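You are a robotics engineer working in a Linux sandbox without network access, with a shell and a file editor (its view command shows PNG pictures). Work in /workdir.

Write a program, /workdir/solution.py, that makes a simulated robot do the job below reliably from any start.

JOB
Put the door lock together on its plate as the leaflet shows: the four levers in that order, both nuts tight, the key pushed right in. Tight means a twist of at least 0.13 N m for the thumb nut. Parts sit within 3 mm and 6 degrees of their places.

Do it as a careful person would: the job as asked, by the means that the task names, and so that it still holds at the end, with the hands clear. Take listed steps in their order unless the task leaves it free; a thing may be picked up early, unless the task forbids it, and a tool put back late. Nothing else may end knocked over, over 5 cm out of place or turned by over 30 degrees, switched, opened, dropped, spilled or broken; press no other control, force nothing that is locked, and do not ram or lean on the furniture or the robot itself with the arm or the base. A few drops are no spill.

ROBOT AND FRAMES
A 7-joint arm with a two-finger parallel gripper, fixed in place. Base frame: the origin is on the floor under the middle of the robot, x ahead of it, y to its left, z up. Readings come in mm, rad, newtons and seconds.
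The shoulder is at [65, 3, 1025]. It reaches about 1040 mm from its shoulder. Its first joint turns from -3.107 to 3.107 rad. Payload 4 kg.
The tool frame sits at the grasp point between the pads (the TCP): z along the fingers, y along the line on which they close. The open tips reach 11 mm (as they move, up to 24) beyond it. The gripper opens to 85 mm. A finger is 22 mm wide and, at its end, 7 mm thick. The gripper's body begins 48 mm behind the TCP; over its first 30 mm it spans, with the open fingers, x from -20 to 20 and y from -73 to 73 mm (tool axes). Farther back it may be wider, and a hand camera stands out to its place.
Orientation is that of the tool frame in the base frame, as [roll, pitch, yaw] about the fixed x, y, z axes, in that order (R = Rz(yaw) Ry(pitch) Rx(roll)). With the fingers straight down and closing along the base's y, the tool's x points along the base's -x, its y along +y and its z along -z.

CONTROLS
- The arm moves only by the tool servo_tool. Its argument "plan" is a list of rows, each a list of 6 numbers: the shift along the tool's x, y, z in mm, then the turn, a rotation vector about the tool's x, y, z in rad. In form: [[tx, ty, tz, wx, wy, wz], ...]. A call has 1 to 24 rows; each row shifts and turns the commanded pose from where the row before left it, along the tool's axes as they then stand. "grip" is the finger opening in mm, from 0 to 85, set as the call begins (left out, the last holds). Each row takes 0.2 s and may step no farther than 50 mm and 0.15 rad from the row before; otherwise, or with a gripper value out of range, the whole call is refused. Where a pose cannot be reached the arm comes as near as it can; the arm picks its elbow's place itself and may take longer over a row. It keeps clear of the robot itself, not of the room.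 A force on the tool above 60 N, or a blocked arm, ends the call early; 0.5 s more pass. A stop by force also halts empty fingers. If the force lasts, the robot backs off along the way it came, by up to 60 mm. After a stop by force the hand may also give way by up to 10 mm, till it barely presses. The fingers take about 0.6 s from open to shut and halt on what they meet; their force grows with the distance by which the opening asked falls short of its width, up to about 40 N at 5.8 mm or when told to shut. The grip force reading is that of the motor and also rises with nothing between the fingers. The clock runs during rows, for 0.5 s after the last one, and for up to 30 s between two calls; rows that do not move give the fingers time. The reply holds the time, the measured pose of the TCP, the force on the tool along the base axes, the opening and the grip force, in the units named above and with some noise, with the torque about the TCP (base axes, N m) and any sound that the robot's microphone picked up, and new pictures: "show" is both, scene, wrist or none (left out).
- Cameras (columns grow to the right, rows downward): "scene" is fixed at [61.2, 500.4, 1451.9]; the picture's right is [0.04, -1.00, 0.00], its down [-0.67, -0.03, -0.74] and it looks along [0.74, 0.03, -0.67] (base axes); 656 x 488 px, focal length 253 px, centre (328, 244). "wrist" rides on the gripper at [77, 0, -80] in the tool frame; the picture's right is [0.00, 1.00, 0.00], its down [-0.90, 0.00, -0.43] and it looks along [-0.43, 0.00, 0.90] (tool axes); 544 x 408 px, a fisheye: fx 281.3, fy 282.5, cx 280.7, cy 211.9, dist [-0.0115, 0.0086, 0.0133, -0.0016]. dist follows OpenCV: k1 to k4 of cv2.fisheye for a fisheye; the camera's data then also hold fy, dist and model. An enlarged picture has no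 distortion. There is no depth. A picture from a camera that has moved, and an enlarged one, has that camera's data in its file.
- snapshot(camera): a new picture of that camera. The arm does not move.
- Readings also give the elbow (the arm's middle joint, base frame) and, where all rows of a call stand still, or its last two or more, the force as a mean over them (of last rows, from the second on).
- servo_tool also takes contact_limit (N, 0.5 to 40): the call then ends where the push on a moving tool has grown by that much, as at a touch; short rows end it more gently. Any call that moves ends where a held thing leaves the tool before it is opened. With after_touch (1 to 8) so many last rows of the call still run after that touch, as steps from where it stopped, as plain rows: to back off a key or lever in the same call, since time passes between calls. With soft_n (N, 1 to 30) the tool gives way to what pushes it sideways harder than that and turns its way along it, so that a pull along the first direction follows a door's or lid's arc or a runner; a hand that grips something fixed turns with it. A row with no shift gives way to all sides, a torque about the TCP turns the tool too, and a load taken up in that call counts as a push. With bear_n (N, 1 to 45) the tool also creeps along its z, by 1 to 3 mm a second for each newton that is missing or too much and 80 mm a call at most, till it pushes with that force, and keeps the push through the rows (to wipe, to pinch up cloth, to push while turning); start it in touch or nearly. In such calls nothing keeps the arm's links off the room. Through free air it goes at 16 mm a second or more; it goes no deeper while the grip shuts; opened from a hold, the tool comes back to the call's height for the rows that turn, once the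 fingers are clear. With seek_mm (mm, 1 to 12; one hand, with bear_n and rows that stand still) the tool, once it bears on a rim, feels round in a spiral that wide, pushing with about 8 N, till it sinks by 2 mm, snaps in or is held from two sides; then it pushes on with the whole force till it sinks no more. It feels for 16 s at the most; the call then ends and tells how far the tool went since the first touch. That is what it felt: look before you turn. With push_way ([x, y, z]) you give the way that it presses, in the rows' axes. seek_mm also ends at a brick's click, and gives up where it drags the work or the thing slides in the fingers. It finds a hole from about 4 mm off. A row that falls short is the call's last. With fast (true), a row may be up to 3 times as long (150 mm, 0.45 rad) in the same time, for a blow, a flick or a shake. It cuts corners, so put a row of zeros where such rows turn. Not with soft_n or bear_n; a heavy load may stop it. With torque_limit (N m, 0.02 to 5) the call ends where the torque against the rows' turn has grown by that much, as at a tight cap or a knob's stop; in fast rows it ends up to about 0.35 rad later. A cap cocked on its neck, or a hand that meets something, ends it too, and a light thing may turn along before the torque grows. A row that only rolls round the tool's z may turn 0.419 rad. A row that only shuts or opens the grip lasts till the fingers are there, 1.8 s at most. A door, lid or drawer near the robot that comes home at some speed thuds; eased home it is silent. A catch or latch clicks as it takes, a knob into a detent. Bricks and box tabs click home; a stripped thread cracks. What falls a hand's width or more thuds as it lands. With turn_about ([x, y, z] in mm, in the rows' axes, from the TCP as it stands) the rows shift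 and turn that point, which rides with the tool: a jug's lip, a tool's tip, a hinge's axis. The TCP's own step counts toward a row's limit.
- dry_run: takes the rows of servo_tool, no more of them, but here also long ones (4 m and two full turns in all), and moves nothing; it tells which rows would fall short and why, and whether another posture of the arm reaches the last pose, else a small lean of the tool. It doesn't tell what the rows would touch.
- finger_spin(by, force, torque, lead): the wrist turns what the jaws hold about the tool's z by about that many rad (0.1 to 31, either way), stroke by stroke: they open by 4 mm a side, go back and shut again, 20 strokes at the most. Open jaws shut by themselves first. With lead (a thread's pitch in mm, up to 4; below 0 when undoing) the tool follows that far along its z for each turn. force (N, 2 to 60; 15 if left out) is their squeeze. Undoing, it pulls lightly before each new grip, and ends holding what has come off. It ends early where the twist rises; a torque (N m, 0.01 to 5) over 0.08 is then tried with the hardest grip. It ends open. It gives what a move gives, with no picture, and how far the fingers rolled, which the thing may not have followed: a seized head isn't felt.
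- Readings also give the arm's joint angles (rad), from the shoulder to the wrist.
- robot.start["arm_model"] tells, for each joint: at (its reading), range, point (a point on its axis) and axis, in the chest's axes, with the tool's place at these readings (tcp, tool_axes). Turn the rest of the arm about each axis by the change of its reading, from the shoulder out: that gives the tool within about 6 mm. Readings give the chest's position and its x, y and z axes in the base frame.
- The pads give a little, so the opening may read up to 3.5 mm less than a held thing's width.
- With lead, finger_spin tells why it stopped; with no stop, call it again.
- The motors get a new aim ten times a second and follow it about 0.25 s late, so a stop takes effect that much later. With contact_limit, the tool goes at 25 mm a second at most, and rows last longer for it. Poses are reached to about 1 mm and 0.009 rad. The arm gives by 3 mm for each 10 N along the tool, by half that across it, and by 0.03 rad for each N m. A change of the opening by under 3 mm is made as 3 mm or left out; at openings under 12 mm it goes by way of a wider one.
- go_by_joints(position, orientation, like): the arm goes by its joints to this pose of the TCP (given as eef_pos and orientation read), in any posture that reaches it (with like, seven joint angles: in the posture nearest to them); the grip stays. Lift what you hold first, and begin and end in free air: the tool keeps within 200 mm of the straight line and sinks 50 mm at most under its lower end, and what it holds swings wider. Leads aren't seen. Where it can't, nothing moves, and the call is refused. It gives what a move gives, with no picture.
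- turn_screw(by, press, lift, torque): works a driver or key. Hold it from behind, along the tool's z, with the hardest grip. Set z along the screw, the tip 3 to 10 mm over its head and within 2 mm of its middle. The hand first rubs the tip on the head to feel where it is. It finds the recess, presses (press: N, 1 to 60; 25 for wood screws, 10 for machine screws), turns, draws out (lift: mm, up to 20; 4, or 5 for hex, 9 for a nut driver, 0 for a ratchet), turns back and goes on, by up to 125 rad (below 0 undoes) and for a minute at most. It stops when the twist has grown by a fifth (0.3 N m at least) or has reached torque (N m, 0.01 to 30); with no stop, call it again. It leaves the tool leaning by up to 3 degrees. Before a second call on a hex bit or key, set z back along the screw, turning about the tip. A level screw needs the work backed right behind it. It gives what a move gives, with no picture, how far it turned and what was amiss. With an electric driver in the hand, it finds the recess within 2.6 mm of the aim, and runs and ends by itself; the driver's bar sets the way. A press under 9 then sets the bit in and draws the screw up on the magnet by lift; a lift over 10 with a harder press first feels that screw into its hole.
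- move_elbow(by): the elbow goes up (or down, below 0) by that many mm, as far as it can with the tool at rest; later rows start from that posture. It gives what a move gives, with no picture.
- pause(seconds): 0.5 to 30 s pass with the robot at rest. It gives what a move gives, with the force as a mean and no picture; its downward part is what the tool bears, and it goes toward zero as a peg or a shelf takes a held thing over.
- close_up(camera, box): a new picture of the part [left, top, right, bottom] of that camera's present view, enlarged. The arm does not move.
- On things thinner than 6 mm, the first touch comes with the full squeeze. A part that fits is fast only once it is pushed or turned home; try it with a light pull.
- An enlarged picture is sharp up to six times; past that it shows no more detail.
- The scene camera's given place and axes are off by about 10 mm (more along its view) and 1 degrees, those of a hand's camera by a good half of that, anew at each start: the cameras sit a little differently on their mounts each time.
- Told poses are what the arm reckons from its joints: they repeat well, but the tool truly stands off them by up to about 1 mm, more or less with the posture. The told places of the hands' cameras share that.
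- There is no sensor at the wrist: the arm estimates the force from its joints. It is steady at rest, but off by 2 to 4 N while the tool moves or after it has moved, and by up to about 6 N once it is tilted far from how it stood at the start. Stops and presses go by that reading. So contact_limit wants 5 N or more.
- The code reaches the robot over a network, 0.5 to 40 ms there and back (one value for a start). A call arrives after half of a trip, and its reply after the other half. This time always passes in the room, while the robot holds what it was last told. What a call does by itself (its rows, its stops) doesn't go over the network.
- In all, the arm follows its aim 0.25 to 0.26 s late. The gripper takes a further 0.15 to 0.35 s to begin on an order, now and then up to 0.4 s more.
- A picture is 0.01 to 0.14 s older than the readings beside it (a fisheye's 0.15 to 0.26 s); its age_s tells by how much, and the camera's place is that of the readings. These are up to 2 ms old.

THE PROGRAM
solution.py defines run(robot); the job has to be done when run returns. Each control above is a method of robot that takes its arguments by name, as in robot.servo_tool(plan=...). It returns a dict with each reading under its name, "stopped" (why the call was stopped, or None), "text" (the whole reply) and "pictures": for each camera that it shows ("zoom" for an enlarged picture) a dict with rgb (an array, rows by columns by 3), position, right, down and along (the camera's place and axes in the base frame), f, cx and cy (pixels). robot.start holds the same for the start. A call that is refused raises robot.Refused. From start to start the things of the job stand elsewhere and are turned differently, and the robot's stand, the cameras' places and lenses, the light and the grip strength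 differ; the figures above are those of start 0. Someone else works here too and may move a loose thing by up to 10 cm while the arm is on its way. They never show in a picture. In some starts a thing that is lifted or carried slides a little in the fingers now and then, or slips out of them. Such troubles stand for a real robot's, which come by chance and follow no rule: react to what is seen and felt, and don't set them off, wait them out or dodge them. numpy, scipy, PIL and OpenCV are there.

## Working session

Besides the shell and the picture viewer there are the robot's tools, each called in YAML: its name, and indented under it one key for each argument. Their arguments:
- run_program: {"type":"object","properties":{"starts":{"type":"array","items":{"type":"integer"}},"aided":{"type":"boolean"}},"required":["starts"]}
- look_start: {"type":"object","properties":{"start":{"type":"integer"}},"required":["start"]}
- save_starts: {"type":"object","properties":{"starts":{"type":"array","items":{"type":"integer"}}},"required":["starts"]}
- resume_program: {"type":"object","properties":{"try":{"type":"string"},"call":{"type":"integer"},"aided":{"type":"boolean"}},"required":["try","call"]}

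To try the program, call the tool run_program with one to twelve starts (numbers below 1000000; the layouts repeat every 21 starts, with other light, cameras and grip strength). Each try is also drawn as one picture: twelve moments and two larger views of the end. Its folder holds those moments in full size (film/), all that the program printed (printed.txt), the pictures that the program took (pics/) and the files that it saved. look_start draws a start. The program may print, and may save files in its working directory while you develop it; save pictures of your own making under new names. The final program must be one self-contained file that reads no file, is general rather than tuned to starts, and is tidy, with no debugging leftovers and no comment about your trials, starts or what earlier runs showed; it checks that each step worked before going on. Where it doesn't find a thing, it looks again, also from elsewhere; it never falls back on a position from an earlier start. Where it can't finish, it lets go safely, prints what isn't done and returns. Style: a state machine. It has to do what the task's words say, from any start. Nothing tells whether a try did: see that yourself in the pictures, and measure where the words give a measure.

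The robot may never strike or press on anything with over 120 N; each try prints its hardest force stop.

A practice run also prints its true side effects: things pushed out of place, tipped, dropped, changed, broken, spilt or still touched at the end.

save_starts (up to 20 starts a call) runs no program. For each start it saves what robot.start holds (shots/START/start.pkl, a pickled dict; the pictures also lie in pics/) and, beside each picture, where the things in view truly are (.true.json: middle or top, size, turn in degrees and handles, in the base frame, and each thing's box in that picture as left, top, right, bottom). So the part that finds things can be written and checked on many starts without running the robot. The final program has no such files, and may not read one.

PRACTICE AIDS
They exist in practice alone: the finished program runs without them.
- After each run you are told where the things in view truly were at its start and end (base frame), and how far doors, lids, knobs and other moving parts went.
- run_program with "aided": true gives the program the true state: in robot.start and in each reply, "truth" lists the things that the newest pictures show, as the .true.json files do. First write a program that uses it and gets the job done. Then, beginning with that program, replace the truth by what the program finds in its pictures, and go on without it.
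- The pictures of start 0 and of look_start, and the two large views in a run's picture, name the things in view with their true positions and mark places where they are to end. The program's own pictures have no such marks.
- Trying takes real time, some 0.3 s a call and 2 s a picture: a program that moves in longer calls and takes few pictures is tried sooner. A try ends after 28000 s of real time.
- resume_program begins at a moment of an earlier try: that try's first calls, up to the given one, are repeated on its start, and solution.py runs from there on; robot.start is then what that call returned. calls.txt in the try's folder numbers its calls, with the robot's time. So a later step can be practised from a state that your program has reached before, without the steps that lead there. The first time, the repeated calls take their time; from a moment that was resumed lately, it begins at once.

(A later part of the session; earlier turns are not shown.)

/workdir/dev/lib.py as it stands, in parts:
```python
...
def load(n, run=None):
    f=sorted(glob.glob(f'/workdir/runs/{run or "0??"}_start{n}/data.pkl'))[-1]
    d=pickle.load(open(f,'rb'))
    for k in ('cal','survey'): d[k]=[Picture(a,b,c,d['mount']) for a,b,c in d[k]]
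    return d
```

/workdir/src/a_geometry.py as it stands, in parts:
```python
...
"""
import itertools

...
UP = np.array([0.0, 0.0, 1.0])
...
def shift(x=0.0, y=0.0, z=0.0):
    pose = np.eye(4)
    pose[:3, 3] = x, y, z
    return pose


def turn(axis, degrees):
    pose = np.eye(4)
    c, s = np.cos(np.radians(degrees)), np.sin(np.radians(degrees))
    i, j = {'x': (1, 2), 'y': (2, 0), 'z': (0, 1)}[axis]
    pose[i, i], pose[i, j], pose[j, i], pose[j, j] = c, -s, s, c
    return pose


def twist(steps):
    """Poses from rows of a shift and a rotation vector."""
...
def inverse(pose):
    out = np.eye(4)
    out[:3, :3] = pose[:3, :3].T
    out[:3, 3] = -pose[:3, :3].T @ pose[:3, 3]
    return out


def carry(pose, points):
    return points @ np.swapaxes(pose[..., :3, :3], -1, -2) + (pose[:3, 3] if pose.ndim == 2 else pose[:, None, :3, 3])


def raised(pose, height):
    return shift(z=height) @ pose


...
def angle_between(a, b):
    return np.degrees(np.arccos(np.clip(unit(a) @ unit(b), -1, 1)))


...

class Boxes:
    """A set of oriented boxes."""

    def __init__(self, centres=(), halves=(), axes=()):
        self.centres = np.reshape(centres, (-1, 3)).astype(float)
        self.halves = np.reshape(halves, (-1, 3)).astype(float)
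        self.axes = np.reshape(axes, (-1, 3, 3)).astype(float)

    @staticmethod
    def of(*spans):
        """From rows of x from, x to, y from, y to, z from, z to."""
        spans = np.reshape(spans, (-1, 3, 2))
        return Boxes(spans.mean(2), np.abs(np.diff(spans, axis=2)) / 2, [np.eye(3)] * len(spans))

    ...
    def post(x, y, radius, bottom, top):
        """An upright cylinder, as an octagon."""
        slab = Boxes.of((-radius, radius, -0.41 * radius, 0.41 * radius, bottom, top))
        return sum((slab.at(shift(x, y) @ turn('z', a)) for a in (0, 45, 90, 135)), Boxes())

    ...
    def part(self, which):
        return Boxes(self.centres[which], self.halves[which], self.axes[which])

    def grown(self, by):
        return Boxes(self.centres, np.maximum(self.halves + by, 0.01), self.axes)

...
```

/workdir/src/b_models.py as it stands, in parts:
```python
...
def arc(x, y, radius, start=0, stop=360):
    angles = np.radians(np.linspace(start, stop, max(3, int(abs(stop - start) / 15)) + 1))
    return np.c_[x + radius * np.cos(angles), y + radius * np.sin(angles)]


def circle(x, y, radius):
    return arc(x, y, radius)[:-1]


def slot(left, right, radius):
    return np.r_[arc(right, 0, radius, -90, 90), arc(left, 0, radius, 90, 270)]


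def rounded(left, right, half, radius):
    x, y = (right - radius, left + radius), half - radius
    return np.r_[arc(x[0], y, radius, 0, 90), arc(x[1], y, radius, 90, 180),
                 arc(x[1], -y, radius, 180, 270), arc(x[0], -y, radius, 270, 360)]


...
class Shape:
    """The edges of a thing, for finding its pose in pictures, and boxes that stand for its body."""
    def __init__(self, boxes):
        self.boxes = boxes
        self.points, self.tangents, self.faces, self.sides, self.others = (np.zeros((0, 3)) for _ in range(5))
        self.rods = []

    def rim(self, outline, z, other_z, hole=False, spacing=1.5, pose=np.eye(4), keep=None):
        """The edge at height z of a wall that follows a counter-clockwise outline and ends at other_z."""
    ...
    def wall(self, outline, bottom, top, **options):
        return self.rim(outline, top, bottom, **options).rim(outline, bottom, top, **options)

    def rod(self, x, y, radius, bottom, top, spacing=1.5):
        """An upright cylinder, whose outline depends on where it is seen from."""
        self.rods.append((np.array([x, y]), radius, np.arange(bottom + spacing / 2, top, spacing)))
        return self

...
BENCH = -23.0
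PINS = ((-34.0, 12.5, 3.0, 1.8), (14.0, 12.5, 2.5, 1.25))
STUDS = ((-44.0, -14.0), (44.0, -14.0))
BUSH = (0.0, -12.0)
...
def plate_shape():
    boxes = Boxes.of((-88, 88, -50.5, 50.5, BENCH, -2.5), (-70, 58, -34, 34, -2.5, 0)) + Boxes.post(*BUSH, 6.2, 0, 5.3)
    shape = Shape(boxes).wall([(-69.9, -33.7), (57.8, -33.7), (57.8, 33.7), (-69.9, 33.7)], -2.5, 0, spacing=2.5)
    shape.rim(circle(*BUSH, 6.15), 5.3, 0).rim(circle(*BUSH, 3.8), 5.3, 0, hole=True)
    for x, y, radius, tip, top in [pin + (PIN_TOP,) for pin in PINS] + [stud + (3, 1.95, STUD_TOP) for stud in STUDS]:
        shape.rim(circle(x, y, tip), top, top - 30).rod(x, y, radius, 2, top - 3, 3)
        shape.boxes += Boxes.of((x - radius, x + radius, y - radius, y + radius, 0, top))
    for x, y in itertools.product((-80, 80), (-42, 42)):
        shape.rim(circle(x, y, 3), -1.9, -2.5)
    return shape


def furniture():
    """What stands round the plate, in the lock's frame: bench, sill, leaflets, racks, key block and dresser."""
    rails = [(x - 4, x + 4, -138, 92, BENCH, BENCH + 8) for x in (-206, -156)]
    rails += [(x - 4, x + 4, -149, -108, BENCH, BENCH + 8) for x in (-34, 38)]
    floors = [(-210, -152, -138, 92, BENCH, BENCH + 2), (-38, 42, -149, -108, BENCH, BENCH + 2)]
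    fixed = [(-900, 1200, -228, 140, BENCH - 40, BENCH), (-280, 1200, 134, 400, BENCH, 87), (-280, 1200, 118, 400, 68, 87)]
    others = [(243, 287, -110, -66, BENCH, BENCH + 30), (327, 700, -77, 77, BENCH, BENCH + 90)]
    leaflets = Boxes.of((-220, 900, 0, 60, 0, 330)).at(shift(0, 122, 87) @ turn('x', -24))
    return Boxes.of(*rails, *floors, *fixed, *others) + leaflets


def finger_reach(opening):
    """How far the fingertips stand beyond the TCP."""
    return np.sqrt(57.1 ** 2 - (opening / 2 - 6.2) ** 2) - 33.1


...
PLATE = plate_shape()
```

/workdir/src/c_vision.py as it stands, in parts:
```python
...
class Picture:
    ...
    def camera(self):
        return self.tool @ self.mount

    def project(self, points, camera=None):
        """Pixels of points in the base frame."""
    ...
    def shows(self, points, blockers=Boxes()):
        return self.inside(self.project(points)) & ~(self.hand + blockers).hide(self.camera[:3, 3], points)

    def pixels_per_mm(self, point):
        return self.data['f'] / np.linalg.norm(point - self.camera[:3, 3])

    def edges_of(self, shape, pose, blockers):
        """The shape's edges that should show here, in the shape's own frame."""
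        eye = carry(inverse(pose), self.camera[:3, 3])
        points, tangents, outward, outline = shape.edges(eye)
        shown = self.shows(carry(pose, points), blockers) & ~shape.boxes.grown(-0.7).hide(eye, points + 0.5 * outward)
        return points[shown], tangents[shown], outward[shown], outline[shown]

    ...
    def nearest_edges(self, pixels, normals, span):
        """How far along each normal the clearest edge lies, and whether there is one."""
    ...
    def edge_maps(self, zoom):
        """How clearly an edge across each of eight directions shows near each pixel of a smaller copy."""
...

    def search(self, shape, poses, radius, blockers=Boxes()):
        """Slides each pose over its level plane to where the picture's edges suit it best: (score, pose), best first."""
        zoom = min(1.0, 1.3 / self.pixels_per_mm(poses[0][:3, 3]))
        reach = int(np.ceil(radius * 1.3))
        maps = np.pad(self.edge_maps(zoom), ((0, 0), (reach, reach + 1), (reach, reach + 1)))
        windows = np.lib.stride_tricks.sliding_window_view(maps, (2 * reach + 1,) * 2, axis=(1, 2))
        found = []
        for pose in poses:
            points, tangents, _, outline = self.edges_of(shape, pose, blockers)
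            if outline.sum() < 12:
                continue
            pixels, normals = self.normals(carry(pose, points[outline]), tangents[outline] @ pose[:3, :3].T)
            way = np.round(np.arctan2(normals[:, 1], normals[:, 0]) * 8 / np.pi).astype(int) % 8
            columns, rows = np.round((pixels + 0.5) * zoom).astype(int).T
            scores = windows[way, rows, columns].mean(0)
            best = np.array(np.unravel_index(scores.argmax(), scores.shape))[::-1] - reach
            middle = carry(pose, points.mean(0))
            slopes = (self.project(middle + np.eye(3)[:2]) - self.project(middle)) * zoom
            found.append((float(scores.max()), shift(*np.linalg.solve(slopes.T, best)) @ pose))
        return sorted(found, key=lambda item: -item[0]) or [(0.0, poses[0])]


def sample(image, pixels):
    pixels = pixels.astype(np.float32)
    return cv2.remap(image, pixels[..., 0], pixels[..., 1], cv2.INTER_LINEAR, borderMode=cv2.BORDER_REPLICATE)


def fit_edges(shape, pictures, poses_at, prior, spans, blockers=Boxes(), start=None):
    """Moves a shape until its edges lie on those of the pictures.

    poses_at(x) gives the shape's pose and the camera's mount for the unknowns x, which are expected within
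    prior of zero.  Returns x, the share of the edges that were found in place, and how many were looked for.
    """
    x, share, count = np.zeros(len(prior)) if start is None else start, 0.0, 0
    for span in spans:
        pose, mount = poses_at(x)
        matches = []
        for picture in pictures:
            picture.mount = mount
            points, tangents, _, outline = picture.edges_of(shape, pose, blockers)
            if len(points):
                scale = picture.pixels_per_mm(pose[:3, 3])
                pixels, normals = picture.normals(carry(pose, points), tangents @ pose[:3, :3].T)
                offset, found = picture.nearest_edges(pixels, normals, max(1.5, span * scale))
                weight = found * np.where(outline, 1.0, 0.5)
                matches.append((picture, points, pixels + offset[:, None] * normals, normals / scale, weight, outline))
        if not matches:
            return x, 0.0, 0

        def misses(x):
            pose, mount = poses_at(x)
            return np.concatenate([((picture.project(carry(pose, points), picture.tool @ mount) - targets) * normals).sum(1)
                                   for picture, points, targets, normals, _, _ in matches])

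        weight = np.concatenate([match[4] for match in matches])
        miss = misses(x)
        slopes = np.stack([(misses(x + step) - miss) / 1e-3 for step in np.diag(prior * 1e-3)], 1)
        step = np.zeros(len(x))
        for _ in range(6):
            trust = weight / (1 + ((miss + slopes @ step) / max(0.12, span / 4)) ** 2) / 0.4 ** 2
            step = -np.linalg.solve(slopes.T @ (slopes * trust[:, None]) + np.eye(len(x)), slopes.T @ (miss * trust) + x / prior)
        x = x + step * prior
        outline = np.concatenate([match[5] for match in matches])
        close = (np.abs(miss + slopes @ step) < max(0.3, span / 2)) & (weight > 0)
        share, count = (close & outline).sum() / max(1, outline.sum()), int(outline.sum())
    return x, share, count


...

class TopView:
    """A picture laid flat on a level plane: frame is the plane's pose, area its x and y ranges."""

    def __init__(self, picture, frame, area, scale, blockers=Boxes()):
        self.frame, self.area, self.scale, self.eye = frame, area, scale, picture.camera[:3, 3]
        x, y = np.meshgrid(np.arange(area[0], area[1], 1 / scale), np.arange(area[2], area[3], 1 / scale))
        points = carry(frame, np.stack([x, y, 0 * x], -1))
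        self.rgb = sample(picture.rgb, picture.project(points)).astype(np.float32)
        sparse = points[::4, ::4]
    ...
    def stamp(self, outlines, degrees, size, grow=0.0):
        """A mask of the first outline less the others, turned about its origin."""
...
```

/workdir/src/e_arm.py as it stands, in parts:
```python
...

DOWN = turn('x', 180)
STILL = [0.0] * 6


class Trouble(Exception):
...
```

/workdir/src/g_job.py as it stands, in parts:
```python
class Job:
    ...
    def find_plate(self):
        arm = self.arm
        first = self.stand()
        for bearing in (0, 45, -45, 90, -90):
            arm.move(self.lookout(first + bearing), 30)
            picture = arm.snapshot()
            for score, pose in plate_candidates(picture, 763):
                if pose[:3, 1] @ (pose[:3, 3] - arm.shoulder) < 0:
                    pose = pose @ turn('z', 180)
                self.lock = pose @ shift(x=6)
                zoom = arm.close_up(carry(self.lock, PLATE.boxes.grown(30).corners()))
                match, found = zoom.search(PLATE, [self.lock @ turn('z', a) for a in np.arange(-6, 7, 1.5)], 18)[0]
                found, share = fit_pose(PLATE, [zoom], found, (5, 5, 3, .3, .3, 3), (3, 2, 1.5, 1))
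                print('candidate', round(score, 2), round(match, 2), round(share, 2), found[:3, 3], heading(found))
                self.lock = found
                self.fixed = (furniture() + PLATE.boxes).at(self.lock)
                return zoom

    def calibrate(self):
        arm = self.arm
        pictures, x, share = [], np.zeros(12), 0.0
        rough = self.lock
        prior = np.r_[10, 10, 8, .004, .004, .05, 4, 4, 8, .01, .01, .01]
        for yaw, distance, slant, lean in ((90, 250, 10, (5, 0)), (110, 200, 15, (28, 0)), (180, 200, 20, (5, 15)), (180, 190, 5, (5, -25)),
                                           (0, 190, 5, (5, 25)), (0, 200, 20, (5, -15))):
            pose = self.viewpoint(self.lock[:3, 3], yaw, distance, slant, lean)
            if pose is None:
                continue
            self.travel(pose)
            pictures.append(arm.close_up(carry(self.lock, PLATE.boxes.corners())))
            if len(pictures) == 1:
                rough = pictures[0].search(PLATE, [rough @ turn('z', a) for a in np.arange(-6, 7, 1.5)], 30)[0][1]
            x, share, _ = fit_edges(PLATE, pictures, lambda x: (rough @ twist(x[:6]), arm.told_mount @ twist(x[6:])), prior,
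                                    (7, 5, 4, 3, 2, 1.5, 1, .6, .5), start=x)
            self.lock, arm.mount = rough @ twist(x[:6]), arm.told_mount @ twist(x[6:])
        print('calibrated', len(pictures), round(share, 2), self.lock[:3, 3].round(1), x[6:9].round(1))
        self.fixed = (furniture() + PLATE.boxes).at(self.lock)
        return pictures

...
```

View /workdir/dev/t1.png

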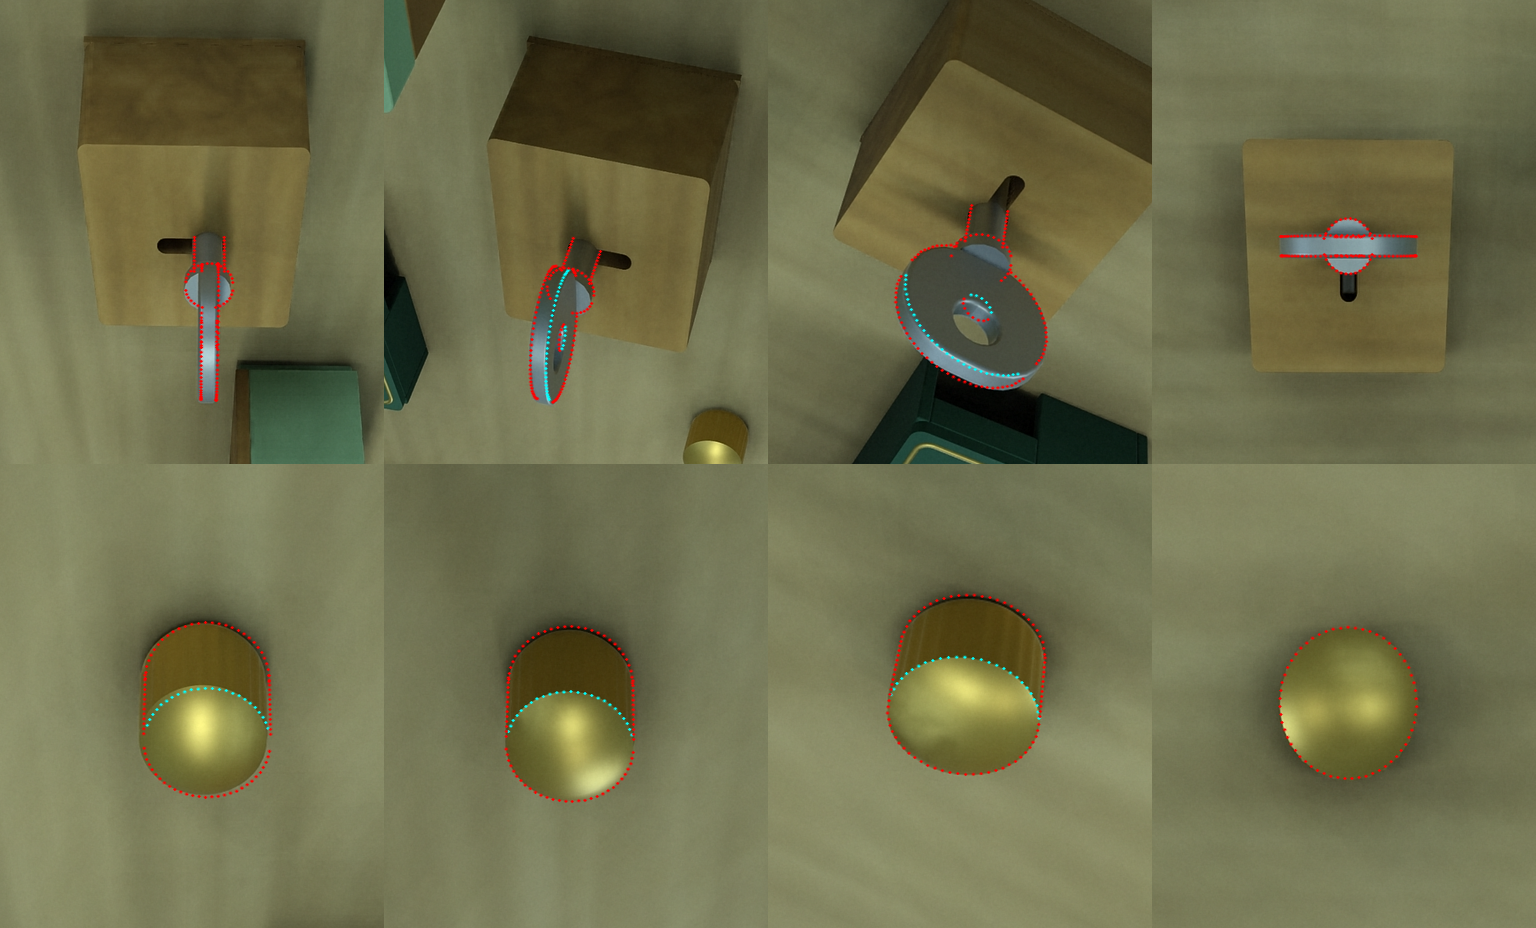

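```bash
cd /workdir && python3 - <<'E'
s=open('src/b_models.py').read()
i=s.index('def furniture():')
s=s[:i]+'''def lever_outlines(belly, gate):
    outer = [(-10, 4), (-10, -4), (-5, -10.5), (20, -10.5), (28, -10.5 - belly), (40, -10.5 - belly), (48, -10.5),
             (65, -10.5), (65, 10.5), (-5, 10.5)]
    return [np.array(outer), circle(0, 0, 3.7), slot(gate + 3.5, gate + 13.5, 3.5)]


def lever_shape(belly, gate):
    outer, hole, gate = lever_outlines(belly, gate)
    shape = Shape(Boxes.of((-5, 65, -10.5, 10.5, 0, 3), (-10, -5, -6, 6, 0, 3), (25, 43, -10.5 - belly, -10.5, 0, 3)))
    shape.solid = Boxes()
    return shape.wall(outer, 0, 3).wall(hole, 0, 3, hole=True, spacing=1).wall(gate, 0, 3, hole=True, spacing=1)


def bolt_shape():
    shape = Shape(Boxes.of((-12.8, 72, -10.4, 10.4, 0, 4), (72, 108.2, -10.4, 10.4, 0, 13)))
    shape.solid = shape.boxes.part([1])
    outer = rounded(-12.8, 108.2, 10.4, 1.5)
    shape.rim(outer, 0, 4).rim(outer, 4, 0, keep=lambda x, y: x < 71).rim(rounded(72.2, 108, 10.2, 1.5), 12.8, 4)
    return shape.wall(slot(-3.05, 3.05, 3.8), 0, 4, hole=True, spacing=1).wall(slot(45.2, 51.4, 3.3), 0, 4, hole=True, spacing=1)


def cover_shape():
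    shape = Shape(Boxes.of((-57, 57, -29, 29, 0, 25)))
    shape.rim(rounded(-57, 57, 29, 3), 25, 0, spacing=2.5)
    shape.rim(rounded(-57, 57, 29, 1), 0, 25, spacing=2.5, keep=lambda x, y: (x < 55) | (y < 0))
    for x, y in STUDS:
        shape.rim(circle(x, y, 3.6), 25, 25 - 0.1, hole=True, spacing=0.7)
    keyhole = np.r_[arc(*BUSH, 4.2, -57, 237), arc(0, -20.7, 2.3, 180, 360)]
    return shape.rim(keyhole, 25, 25 - 0.1, hole=True, spacing=0.7)


def sleeve_shape():
    shape = Shape(Boxes.post(0, 0, 7, 0, 22)).wall(circle(0, 0, 7), 0, 22, spacing=1).rod(0, 0, 7, 0, 22, 1)
    return shape.wall(circle(0, 0, 3.6), 0, 22, hole=True, spacing=0.7)


def nut_shape():
    shape = Shape(Boxes.post(0, 0, 9.55, 0, 13.5) + Boxes.of((-3, 3, -3, 3, 13.5, 16)))
    shape.solid = shape.boxes.part(slice(0, 4))
    return shape.wall(circle(0, 0, 9.55), 0.5, 13.5, spacing=1).rod(0, 0, 9.55, 0.5, 13.5, 1)


def key_shape():
    bow = shift(z=54) @ turn('x', 90)
    shape = Shape(Boxes.of((-13, 13, -1.7, 1.7, 41, 67), (-3.3, 3.3, -3.3, 3.3, 0, 41), (-1.5, 1.5, -10, 0, 4, 20)))
    shape.solid = Boxes.of((-9, 9, -1.7, 1.7, 45, 63)) + Boxes.post(0, 0, 5.1, 39, 41.4)
    shape.wall(circle(0, 0, 13), -1.7, 1.7, pose=bow, spacing=1, keep=lambda x, y: y > -12)
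    shape.wall(circle(0, 2.5, 3.7), -1.7, 1.7, pose=bow, hole=True, spacing=1)
    return shape.wall(circle(0, 0, 5.15), 39.5, 41.4, spacing=1).rod(0, 0, 3.3, 28, 38, 1)


'''+s[i:]
s=s.replace('''        self.boxes = boxes
''','''        self.boxes = self.solid = boxes
''')
s=s.replace('''    shape = Shape(boxes).wall([(-69.9''','''    shape = Shape(boxes).wall([(-69.9''')
s=s.replace('''            shape.boxes += Boxes''','''XX''').replace('''        shape.boxes += Boxes.of((x - radius''','''        shape.boxes = shape.solid = shape.boxes + Boxes.of((x - radius''')
open('src/b_models.py','w').write(s)
s=open('src/c_vision.py').read()
s=s.replace("~shape.boxes.grown(-0.7).hide","~shape.solid.grown(-0.7).hide")
i=s.index('def fit_edges'); j=s.index('class TopView')
s=s[:i]+'''def fit_edges(shape, pictures, poses_at, prior, spans, blockers=Boxes(), start=None):
    """Moves a shape until its edges lie on those of the pictures.

    poses_at(x) gives the shape's pose for each picture and the camera's mount, for unknowns x that are expected
    within prior of zero.  Returns x and the share of the shape's outline that was found in place.
    """
    x, share = np.zeros(len(prior)) if start is None else start, 0.0
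    for span in spans:
        poses, mount = poses_at(x)
        matches, weight, outlines = [], [], []
        for index, (picture, pose) in enumerate(zip(pictures, poses)):
            picture.mount = mount
            points, tangents, _, outline = picture.edges_of(shape, pose, blockers)
            if len(points):
                scale = picture.pixels_per_mm(pose[:3, 3])
                pixels, normals = picture.normals(carry(pose, points), tangents @ pose[:3, :3].T)
                offset, found = picture.nearest_edges(pixels, normals, max(1.5, span * scale))
                matches.append((index, points, pixels + offset[:, None] * normals, normals / scale))
                weight.extend(found * np.where(outline, 1.0, 0.5))
                outlines.extend(outline)
        if sum(outlines) < 20:
            return x, 0.0

        def misses(x):
            poses, mount = poses_at(x)
            return np.concatenate([((pictures[i].project(carry(poses[i], points), pictures[i].tool @ mount) - targets)
                                    * normals).sum(1) for i, points, targets, normals in matches])

        weight, miss, step = np.array(weight), misses(x), np.zeros(len(x))
        slopes = np.stack([(misses(x + nudge) - miss) / 1e-3 for nudge in np.diag(prior * 1e-3)], 1)
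        for _ in range(6):
            trust = weight / (1 + ((miss + slopes @ step) / max(0.12, span / 4)) ** 2) / 0.6 ** 2
            step = -np.linalg.solve(slopes.T @ (slopes * trust[:, None]) + np.eye(len(x)),
                                    slopes.T @ (miss * trust) + x / prior)
        x = x + step * prior
        share = ((np.abs(miss + slopes @ step) < max(0.3, span / 2)) & (weight > 0))[outlines].mean()
    return x, share


def fit_pose(shape, pictures, pose, prior, spans=(2.5, 1.5, 1.0, 0.6, 0.5), blockers=Boxes()):
    """The shape's pose near the given one, and how well it fits.

    prior holds the expected errors in mm and degrees, in the shape's own axes.  As the arm's told pose is a little
    off in each posture, every further picture may be shifted slightly against the first.
    """
    mount, pivot = pictures[0].mount, shift(*shape.points.mean(0))
    prior = np.r_[prior[:3], np.radians(prior[3:]), np.full(3 * len(pictures) - 3, 0.4)]

    def poses_at(x):
        first = pose @ pivot @ twist(x[:6]) @ inverse(pivot)
        return [first] + [shift(*offset) @ first for offset in x[6:].reshape(-1, 3)], mount

    x, share = fit_edges(shape, pictures, poses_at, prior, spans, blockers)
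    return poses_at(x)[0][0], share


'''+s[j:]
open('src/c_vision.py','w').write(s)
s=open('src/g_job.py').read()
s=s.replace("x, share, _ = fit_edges(PLATE, pictures, lambda x: (rough @ twist(x[:6]), arm","x, share = fit_edges(PLATE, pictures, lambda x: ([rough @ twist(x[:6])] * len(pictures), arm")
open('src/g_job.py','w').write(s)
E
cat > dev/t_col.py <<'E'
exec(open('/workdir/dev/lib.py').read())
import collections
stats=collections.defaultdict(list)
for n in range(1,10):
    d=load(n,'011'); lock=d['lock']
    seen=[]
    for t in d['truth']:
        if any(t['centre']==c for c in seen): continue
        seen.append(t['centre'])
        for p in d['survey']:
            if p.data.get('model')!='fisheye': continue
            c=np.array(t['centre']); c[2]=t['foot_top_z'][1]-1
            if t['name']=='lock bolt': c[2]=746
            if t['name']=='spacer sleeve': c=c+(5,0,0)
            if t['name']=='lock cover': c=c+(15,15,0)
            if angle_between(c-p.camera[:3,3],-UP)>33 or not p.shows(c[None])[0]: continue
            v=TopView(p,lock@shift(z=BENCH),(-260,320,-225,120),.3)
            L=np.log(v.rgb[v.valid>0]+4); f=lambda L:np.stack([L[...,0]-L[...,1],L[...,2]-L[...,1],L[...,1]],-1)
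            wood=np.median(f(L),0)
            q=np.log(sample(cv2.GaussianBlur(p.rgb,(0,0),1),p.project(c[None,None]))[0,0]+4.)
            stats[t['name']].append(f(q)-wood); stats['wood'].append(wood); stats['woodsd'].append(np.percentile(np.abs(f(L)-wood),68,axis=0))
for k,v in stats.items():
    v=np.array(v); print(k,len(v),np.median(v,0),v.min(0),v.max(0))
E
python3 dev/t_col.py
```

```text
lock bolt 13 [-0.01  0.12 -0.47] [-0.14 -0.   -1.06] [ 0.03  0.34 -0.09]
wood 134 [ 0.16 -0.39  4.53] [ 0.1  -0.48  4.38] [ 0.2  -0.33  4.78]
woodsd 134 [0.05 0.1  0.21] [0.03 0.05 0.16] [0.09 0.16 0.26]
brass lever 9 [ 0.03 -0.4   0.07] [ 0.01 -0.44 -0.03] [ 0.04 -0.34  0.18]
blued lever 10 [-0.49  0.83 -0.38] [-0.66  0.74 -0.87] [-0.41  0.96 -0.14]
copper lever 9 [ 0.47 -0.39 -0.52] [ 0.46 -0.49 -0.76] [ 0.53 -0.38 -0.34]
black lever 10 [-0.14  0.34 -0.95] [-0.17  0.32 -1.22] [-0.13  0.42 -0.78]
spacer sleeve 23 [ 0.03 -0.32 -0.07] [-0.01 -0.72 -1.1 ] [ 0.15 -0.11  0.74]
lock cover 9 [-0.72  0.1  -0.58] [-0.78  0.08 -0.67] [-0.63  0.15 -0.48]
door key 9 [-0.01  0.12 -0.07] [-0.09 -0.22 -0.12] [0.11 0.29 0.23]
thumb nut 26 [ 0.03 -0.32  0.36] [-0.01 -0.44 -0.02] [ 0.06 -0.24  0.64]
green drawer 9 [-0.47 -0.02 -0.69] [-0.57 -0.14 -1.12] [-0.37  0.07  0.07]
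teal drawer 7 [-0.91  0.25 -0.6 ] [-1.26  0.08 -1.39] [-0.24  0.33 -0.13]
```

```bash
cd /workdir && python3 - <<'E'
s=open('src/c_vision.py').read()
i=s.index('    def search(self'); j=s.index('def sample(')
s=s[:i]+'''    def search(self, shape, poses, radius, blockers=Boxes()):
        """Slides each pose over its level plane to where the picture's edges suit it best; gives (score, pose) for each."""
        zoom = min(1.0, 1.3 / self.pixels_per_mm(poses[0][:3, 3]))
        reach = int(np.ceil(radius * 1.3))
        maps = np.pad(self.edge_maps(zoom), ((0, 0), (reach, reach + 1), (reach, reach + 1)))
        windows = np.lib.stride_tricks.sliding_window_view(maps, (2 * reach + 1,) * 2, axis=(1, 2))
        found = []
        for pose in poses:
            points, tangents, _, outline = self.edges_of(shape, pose, blockers)
            if outline.sum() < 12:
                found.append((0.0, pose))
                continue
            pixels, normals = self.normals(carry(pose, points[outline]), tangents[outline] @ pose[:3, :3].T)
            way = np.round(np.arctan2(normals[:, 1], normals[:, 0]) * 8 / np.pi).astype(int) % 8
            columns, rows = np.round((pixels + 0.5) * zoom).astype(int).T
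            scores = windows[way, rows, columns].mean(0)
            best = np.array(np.unravel_index(scores.argmax(), scores.shape))[::-1] - reach
            middle = carry(pose, points.mean(0))
            slopes = (self.project(middle + np.eye(3)[:2]) - self.project(middle)) * zoom
            found.append((float(scores.max()), shift(*np.linalg.solve(slopes.T, best)) @ pose))
        return found


def best_of(scored):
    return max(scored, key=lambda item: item[0])


'''+s[j:]
s+='''def tint(rgb):
    """Red against green, blue against green, and brightness, as logarithms."""
    red, green, blue = np.moveaxis(np.log(rgb + 4.0), -1, 0)
    return np.stack([red - green, blue - green, green], -1)


def part_candidates(picture, lock, kinds):
    """Places that have a kind's colour, against the bench's wood, in the kind's outline: (score, kind, pose)."""
    view = TopView(picture, raised(lock, BENCH + 14), (-275, 450, -235, 135), 0.5)
    if not view.valid.any():
        return []
    tints = tint(view.rgb)
    tints -= np.median(tints[view.valid > 0], 0)
    found = []
    for kind in kinds:
        likeness = (view.valid / (1 + (((tints - kind.tint) / kind.spread) ** 2).sum(2) ** 2)).astype(np.float32)
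        scores, angles = np.zeros(likeness.shape, np.float32), np.zeros(likeness.shape)
        size = int((np.abs(kind.outline).max() + 22) * view.scale)
        for degrees in [0] if kind.is_round else range(0, 180, 10):
            inner = view.stamp([kind.outline], degrees, size, -2)
            outer = view.stamp([kind.outline], degrees, size, 14) - view.stamp([kind.outline], degrees, size, 6)
            score = cv2.filter2D(likeness, -1, inner / inner.sum() - outer / outer.sum(), borderType=cv2.BORDER_CONSTANT)
            angles[score > scores] = degrees
            scores = np.maximum(score, scores)
        peaks = view.peaks(scores, angles, 0.25, np.abs(kind.outline).max() + 10, 8 if kind.is_round else 3)
        found += [(score, kind, pose) for score, pose in peaks]
    return found


'''
open('src/c_vision.py','w').write(s)
s=open('src/g_job.py').read()
s=s.replace("match, found = zoom.search(PLATE, [self.lock @ turn('z', a) for a in np.arange(-6, 7, 1.5)], 18)[0]","match, found = best_of(zoom.search(PLATE, [self.lock @ turn('z', a) for a in np.arange(-6, 7, 1.5)], 18))")
s=s.replace("rough = pictures[0].search(PLATE, [rough @ turn('z', a) for a in np.arange(-6, 7, 1.5)], 30)[0][1]","rough = best_of(pictures[0].search(PLATE, [rough @ turn('z', a) for a in np.arange(-6, 7, 1.5)], 30))[1]")
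open('src/g_job.py','w').write(s)
E
cat > src/d_parts.py <<'E'
# ----------------------------------------------------------------------------------------- the parts

Grasp = collections.namedtuple('Grasp', 'cost pose width')
Step = collections.namedtuple('Step', 'name kind seat hover')
TILTS = (0, 10, -10, 20, -20, 30, -30, 45, -45, 60, -60)
EVERY_WAY = range(0, 360, 15)


def pinches(cost, centre, width, band, yaws, lowest, tilts=TILTS):
    """Grasps whose pads close on a point of a part, in the part's frame.

    band holds the heights between which the part offers its sides, yaws the ways that the tool may face,
    and lowest the heights that the fingertips may reach down to, the best first.
    """
    across, back = np.meshgrid(np.linspace(-11, 11, 23), np.linspace(0, 36, 73))
    pad = np.c_[across.ravel(), np.zeros(across.size), finger_reach(width) - back.ravel()]
    grasps = []
    for tilt, (rank, low) in itertools.product(tilts, enumerate(lowest)):
        pose = turn('y', tilt) @ DOWN
        points = carry(pose, pad)
        height = low - points[:, 2].min()
        touching = points[(points[:, 2] + height > band[0]) & (points[:, 2] + height < band[1])]
        pose[:3, 3] = -touching[:, 0].mean(), 0, height
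        grasps += [Grasp(cost + extra + abs(tilt) / 10 + rank, shift(*centre) @ turn('z', yaw) @ pose, width)
                   for yaw, extra in yaws]
    return grasps


class Kind:
    """A sort of part: how it looks, how it may lie and how it may be taken.

    tint is its colour against the bench's, outline its rough shape from above, and rests holds the turns
    in which it may lie, the usual one first.
    """

    def __init__(self, name, shape, tint, spread, outline, grasps, rests=(np.eye(4),), is_round=False):
        self.name, self.shape, self.tint, self.spread, self.outline = name, shape, tint, spread, outline
        self.grasps = sorted(grasps, key=lambda grasp: grasp.cost)
        self.rests, self.is_round = rests, is_round
        corners = shape.boxes.corners()
        self.middle = (corners.min(0) + corners.max(0)) / 2


def lever(name, belly, gate, tint, spread):
    both, ends, depths = ((0, 0), (180, 0)), ((90, 0), (-90, 0)), (-2, -1.2, -0.5, 0.3)
    grasps = pinches(0, (34, -belly / 2), 21 + belly, (0, 3), both, depths, TILTS[:7])
    grasps += pinches(3, (8, 0), 21, (0, 3), both, depths, TILTS[:5]) + pinches(3, (58, 0), 21, (0, 3), both, depths, TILTS[:5])
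    grasps += pinches(5, (27.5, 0), 75, (0, 3), ends, (-4, -2, -0.5))
    return Kind(name, lever_shape(belly, gate), tint, spread, rounded(-37, 37, 11, 3), grasps, (np.eye(4), turn('x', 180)))


def bolt():
    both = ((180, 0), (0, 1.5))
    grasps = pinches(2, (90, 0), 36, (5, 13), ((90, 0), (-90, 0)), (5, 7), TILTS[:7])
    for cost, place, top in ((0, 64, 4), (0.5, 72, 13), (1, 84, 13), (1.5, 98, 13), (3, 45, 4)):
        grasps += pinches(cost, (place, 0), 20.8, (0, top), both, (0.7, -0.5) if top == 4 else (1.5, 4), TILTS[:7])
    for side in (-6, 6):
        grasps += pinches(2.5, (90, side), 36, (5, 13), ((90, 0), (-90, 0)), (5, 7), TILTS[:7])
    return Kind('bolt', bolt_shape(), (-0.14, 0.34, 0.25), (0.15, 0.16, 0.8), rounded(-60, 60, 10.5, 1), grasps)


def cover():
    grasps = [grasp for x in (0, 15, -15, 30, -30)
              for grasp in pinches(abs(x) / 12, (x, 0), 58, (0, 25), ((0, 0), (180, 0)), (6, 13), TILTS[:9])]
    return Kind('cover', cover_shape(), (-0.72, 0.1, -0.65), (0.25, 0.25, 0.7), rounded(-57, 57, 29, 3), grasps)


def sleeve():
    grasps = pinches(0, (0, 0), 14, (0, 22), [(yaw, 0) for yaw in EVERY_WAY], (7, 3, 12))
    return Kind('sleeve', sleeve_shape(), (0.04, -0.5, -0.1), (0.09, 0.28, 1.2), circle(0, 0, 8), grasps,
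                (np.eye(4), turn('y', 90)), True)


def nut():
    grasps = pinches(0, (0, 0), 19, (0, 13.5), [(yaw, 0) for yaw in EVERY_WAY], (2.5, 5))
    return Kind('nut', nut_shape(), (0.03, -0.4, 0.15), (0.09, 0.22, 1.0), circle(0, 0, 10), grasps,
                (np.eye(4), turn('y', 90)), True)


def key():
    grasps = pinches(0, (0, 0), 3.4, (43, 67), ((0, 0), (180, 0)), (46,), TILTS[:7])
    grasps += pinches(3, (0, 0), 26, (50, 58), ((90, 0), (-90, 0)), (46, 42))
    return Kind('key', key_shape(), (-0.14, 0.34, 0.2), (0.15, 0.2, 0.9), circle(0, 0, 7), grasps)


BOLT, COVER, SLEEVE, NUT, KEY = bolt(), cover(), sleeve(), nut(), key()
LEVERS = (lever('brass lever', 2, 41.8, (0.03, -0.4, 0.05), (0.08, 0.17, 0.7)),
          lever('blued lever', 5, 42.3, (-0.52, 0.85, -0.45), (0.25, 0.3, 0.9)),
          lever('copper lever', 4, 42.9, (0.48, -0.4, -0.5), (0.17, 0.25, 0.8)),
          lever('black lever', 3, 43.5, (-0.15, 0.35, -1.0), (0.15, 0.2, 0.5)))
KINDS = (BOLT, COVER) + LEVERS + (NUT, SLEEVE, KEY)
SIDES = ('left', 'right')
STEPS = ([Step('bolt', BOLT, shift(*PINS[0][:2]), 26)]
         + [Step(kind.name, kind, shift(*PINS[0][:2], 4 + 3 * layer), 22 - 3 * layer) for layer, kind in enumerate(LEVERS)]
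         + [Step(side + ' sleeve', SLEEVE, shift(*stud), 40) for side, stud in zip(SIDES, STUDS)]
         + [Step('cover', COVER, shift(), 40)]
         + [Step(side + ' nut', NUT, shift(*stud, 25), 15) for side, stud in zip(SIDES, STUDS)]
         + [Step('key', KEY, shift(*BUSH), 32)])


E
sed -i 's/^import itertools/import collections\nimport itertools/' src/a_geometry.py
cat > dev/t_c.py <<'E'
exec(open('/workdir/dev/lib.py').read())
import time, collections
names={'lock bolt':'bolt','lock cover':'cover','spacer sleeve':'sleeve','thumb nut':'nut','door key':'key'}
T=collections.defaultdict(list);F=collections.defaultdict(list)
for n in range(1,10):
    d=load(n,'011'); lock=d['lock']; best={}
    tr={(names.get(t['name'],t['name']),tuple(t['centre'])) for t in d['truth']}
    for p in d['survey']:
        if p.data.get('model')!='fisheye': continue
        t0=time.time(); c=part_candidates(p,lock,KINDS); t0=time.time()-t0
        for s,k,pose in c:
            m=[(np.linalg.norm(pose[:2,3]-c[:2]),nm,c) for nm,c in tr]; dd,nm,cc=min(m)
            if dd<15 and nm==k.name: best[nm,cc]=max(best.get((nm,cc),0),s)
            elif not(dd<40 and k.is_round): F[k.name].append((round(s,2),n,)+tuple(carry(inverse(lock),pose[:3,3])[:2].astype(int).tolist()))
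    for nm,cc in tr:
        if nm in [k.name for k in KINDS]: T[nm].append(round(best.get((nm,cc),0),2))
print(t0,[len(k.grasps) for k in KINDS])
for k in T: print(k,sorted(T[k]),'\n   false',len(F[k]),sorted(F[k])[::-1][:7])
E
time python3 dev/t_c.py
```

```text
Traceback (most recent call last):
  File "/workdir/dev/t_c.py", line 1, in <module>
    exec(open('/workdir/dev/lib.py').read())
    ~~~~^^^^^^^^^^^^^^^^^^^^^^^^^^^^^^^^^^^^
  File "<string>", line 2, in <module>
  File "/workdir/src/d_parts.py", line 86, in <module>
    BOLT, COVER, SLEEVE, NUT, KEY = bolt(), cover(), sleeve(), nut(), key()
                                    ~~~~^^
  File "/workdir/src/d_parts.py", line 54, in bolt
    grasps = pinches(2, (90, 0), 36, (5, 13), ((90, 0), (-90, 0)), (5, 7), TILTS[:7])
  File "/workdir/src/d_parts.py", line 19, in pinches
    pose = turn('y', tilt) @ DOWN
                             ^^^^
NameError: name 'DOWN' is not defined

real	0m0.386s
user	0m0.467s
sys	0m0.078s
```

```bash
cd /workdir && sed -i "/^DOWN = turn/d" src/e_arm.py && python3 - <<'E'
s=open('/workdir/src/a_geometry.py').read()
s=s.replace('''class Boxes:''','''DOWN = turn('x', 180)


class Boxes:''')
open('/workdir/src/a_geometry.py','w').write(s)
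E
time python3 dev/t_c.py
```

```text
0.3838777542114258 [224, 180, 202, 202, 202, 202, 528, 792, 58]
copper lever [0.64, 0.72, 0.84, 0.85, 0.85, 0.86, 0.86, 0.86, 0.87] 
   false 4 [(0.51, 7, -156, 97), (0.32, 7, -218, 91), (0.27, 6, -169, 89), (0.25, 8, -200, 89)]
sleeve [0.3, 0.39, 0.39, 0.4, 0.41, 0.44, 0.46, 0.49, 0.5, 0.54, 0.54, 0.54, 0.56, 0.56, 0.57, 0.59, 0.59] 
   false 10 [(0.57, 3, 31, 105), (0.55, 3, 25, 107), (0.35, 7, -8, -8), (0.35, 4, -138, 18), (0.35, 3, -14, -6), (0.34, 1, -141, -10), (0.31, 5, -8, -8)]
brass lever [0.79, 0.79, 0.79, 0.8, 0.8, 0.81, 0.81, 0.82, 0.83] 
   false 7 [(0.45, 1, -167, -12), (0.41, 6, -169, 3), (0.31, 7, 145, -166), (0.29, 6, 138, -112), (0.28, 5, 101, -126), (0.27, 5, 105, -128), (0.25, 7, 153, -166)]
black lever [0.67, 0.69, 0.7, 0.71, 0.72, 0.73, 0.73, 0.78, 0.78] 
   false 78 [(0.82, 5, -266, -136), (0.8, 3, -264, -136), (0.78, 3, -264, 31), (0.76, 5, -266, -60), (0.75, 1, -265, -144), (0.74, 8, -266, -168), (0.74, 1, -265, 47)]
cover [0.79, 0.81, 0.82, 0.83, 0.83, 0.83, 0.83, 0.83, 0.84] 
   false 5 [(0.47, 6, 126, 57), (0.37, 6, 106, 81), (0.32, 7, 267, -178), (0.26, 2, 116, 0), (0.25, 4, 169, 100)]
nut [0.7, 0.75, 0.78, 0.78, 0.78, 0.78, 0.79, 0.8, 0.81, 0.81, 0.82, 0.83, 0.83, 0.83, 0.83, 0.84, 0.85, 0.87] 
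   false 2 [(0.42, 3, 31, 107), (0.38, 3, 25, 107)]
bolt [0.85, 0.87, 0.88, 0.88, 0.88, 0.89, 0.9, 0.9, 0.91] 
   false 82 [(0.76, 9, -82, -132), (0.72, 1, -99, -222), (0.69, 4, -266, -177), (0.69, 1, 134, -224), (0.68, 1, 18, -224), (0.67, 9, -266, -168), (0.67, 1, -267, -176)]
key [0.63, 0.65, 0.69, 0.72, 0.76, 0.79, 0.81, 0.82, 0.83] 
   false 94 [(0.85, 6, -15, -224), (0.85, 1, -271, 125), (0.84, 2, -203, -231), (0.81, 7, -30, -228), (0.81, 4, -270, 124), (0.81, 3, -22, -228), (0.79, 8, -270, 125)]
blued lever [0.61, 0.74, 0.75, 0.75, 0.76, 0.76, 0.76, 0.78, 0.81] 
   false 1 [(0.62, 6, -143, -158)]
real	0m14.376s
user	0m14.432s
sys	0m0.104s
```

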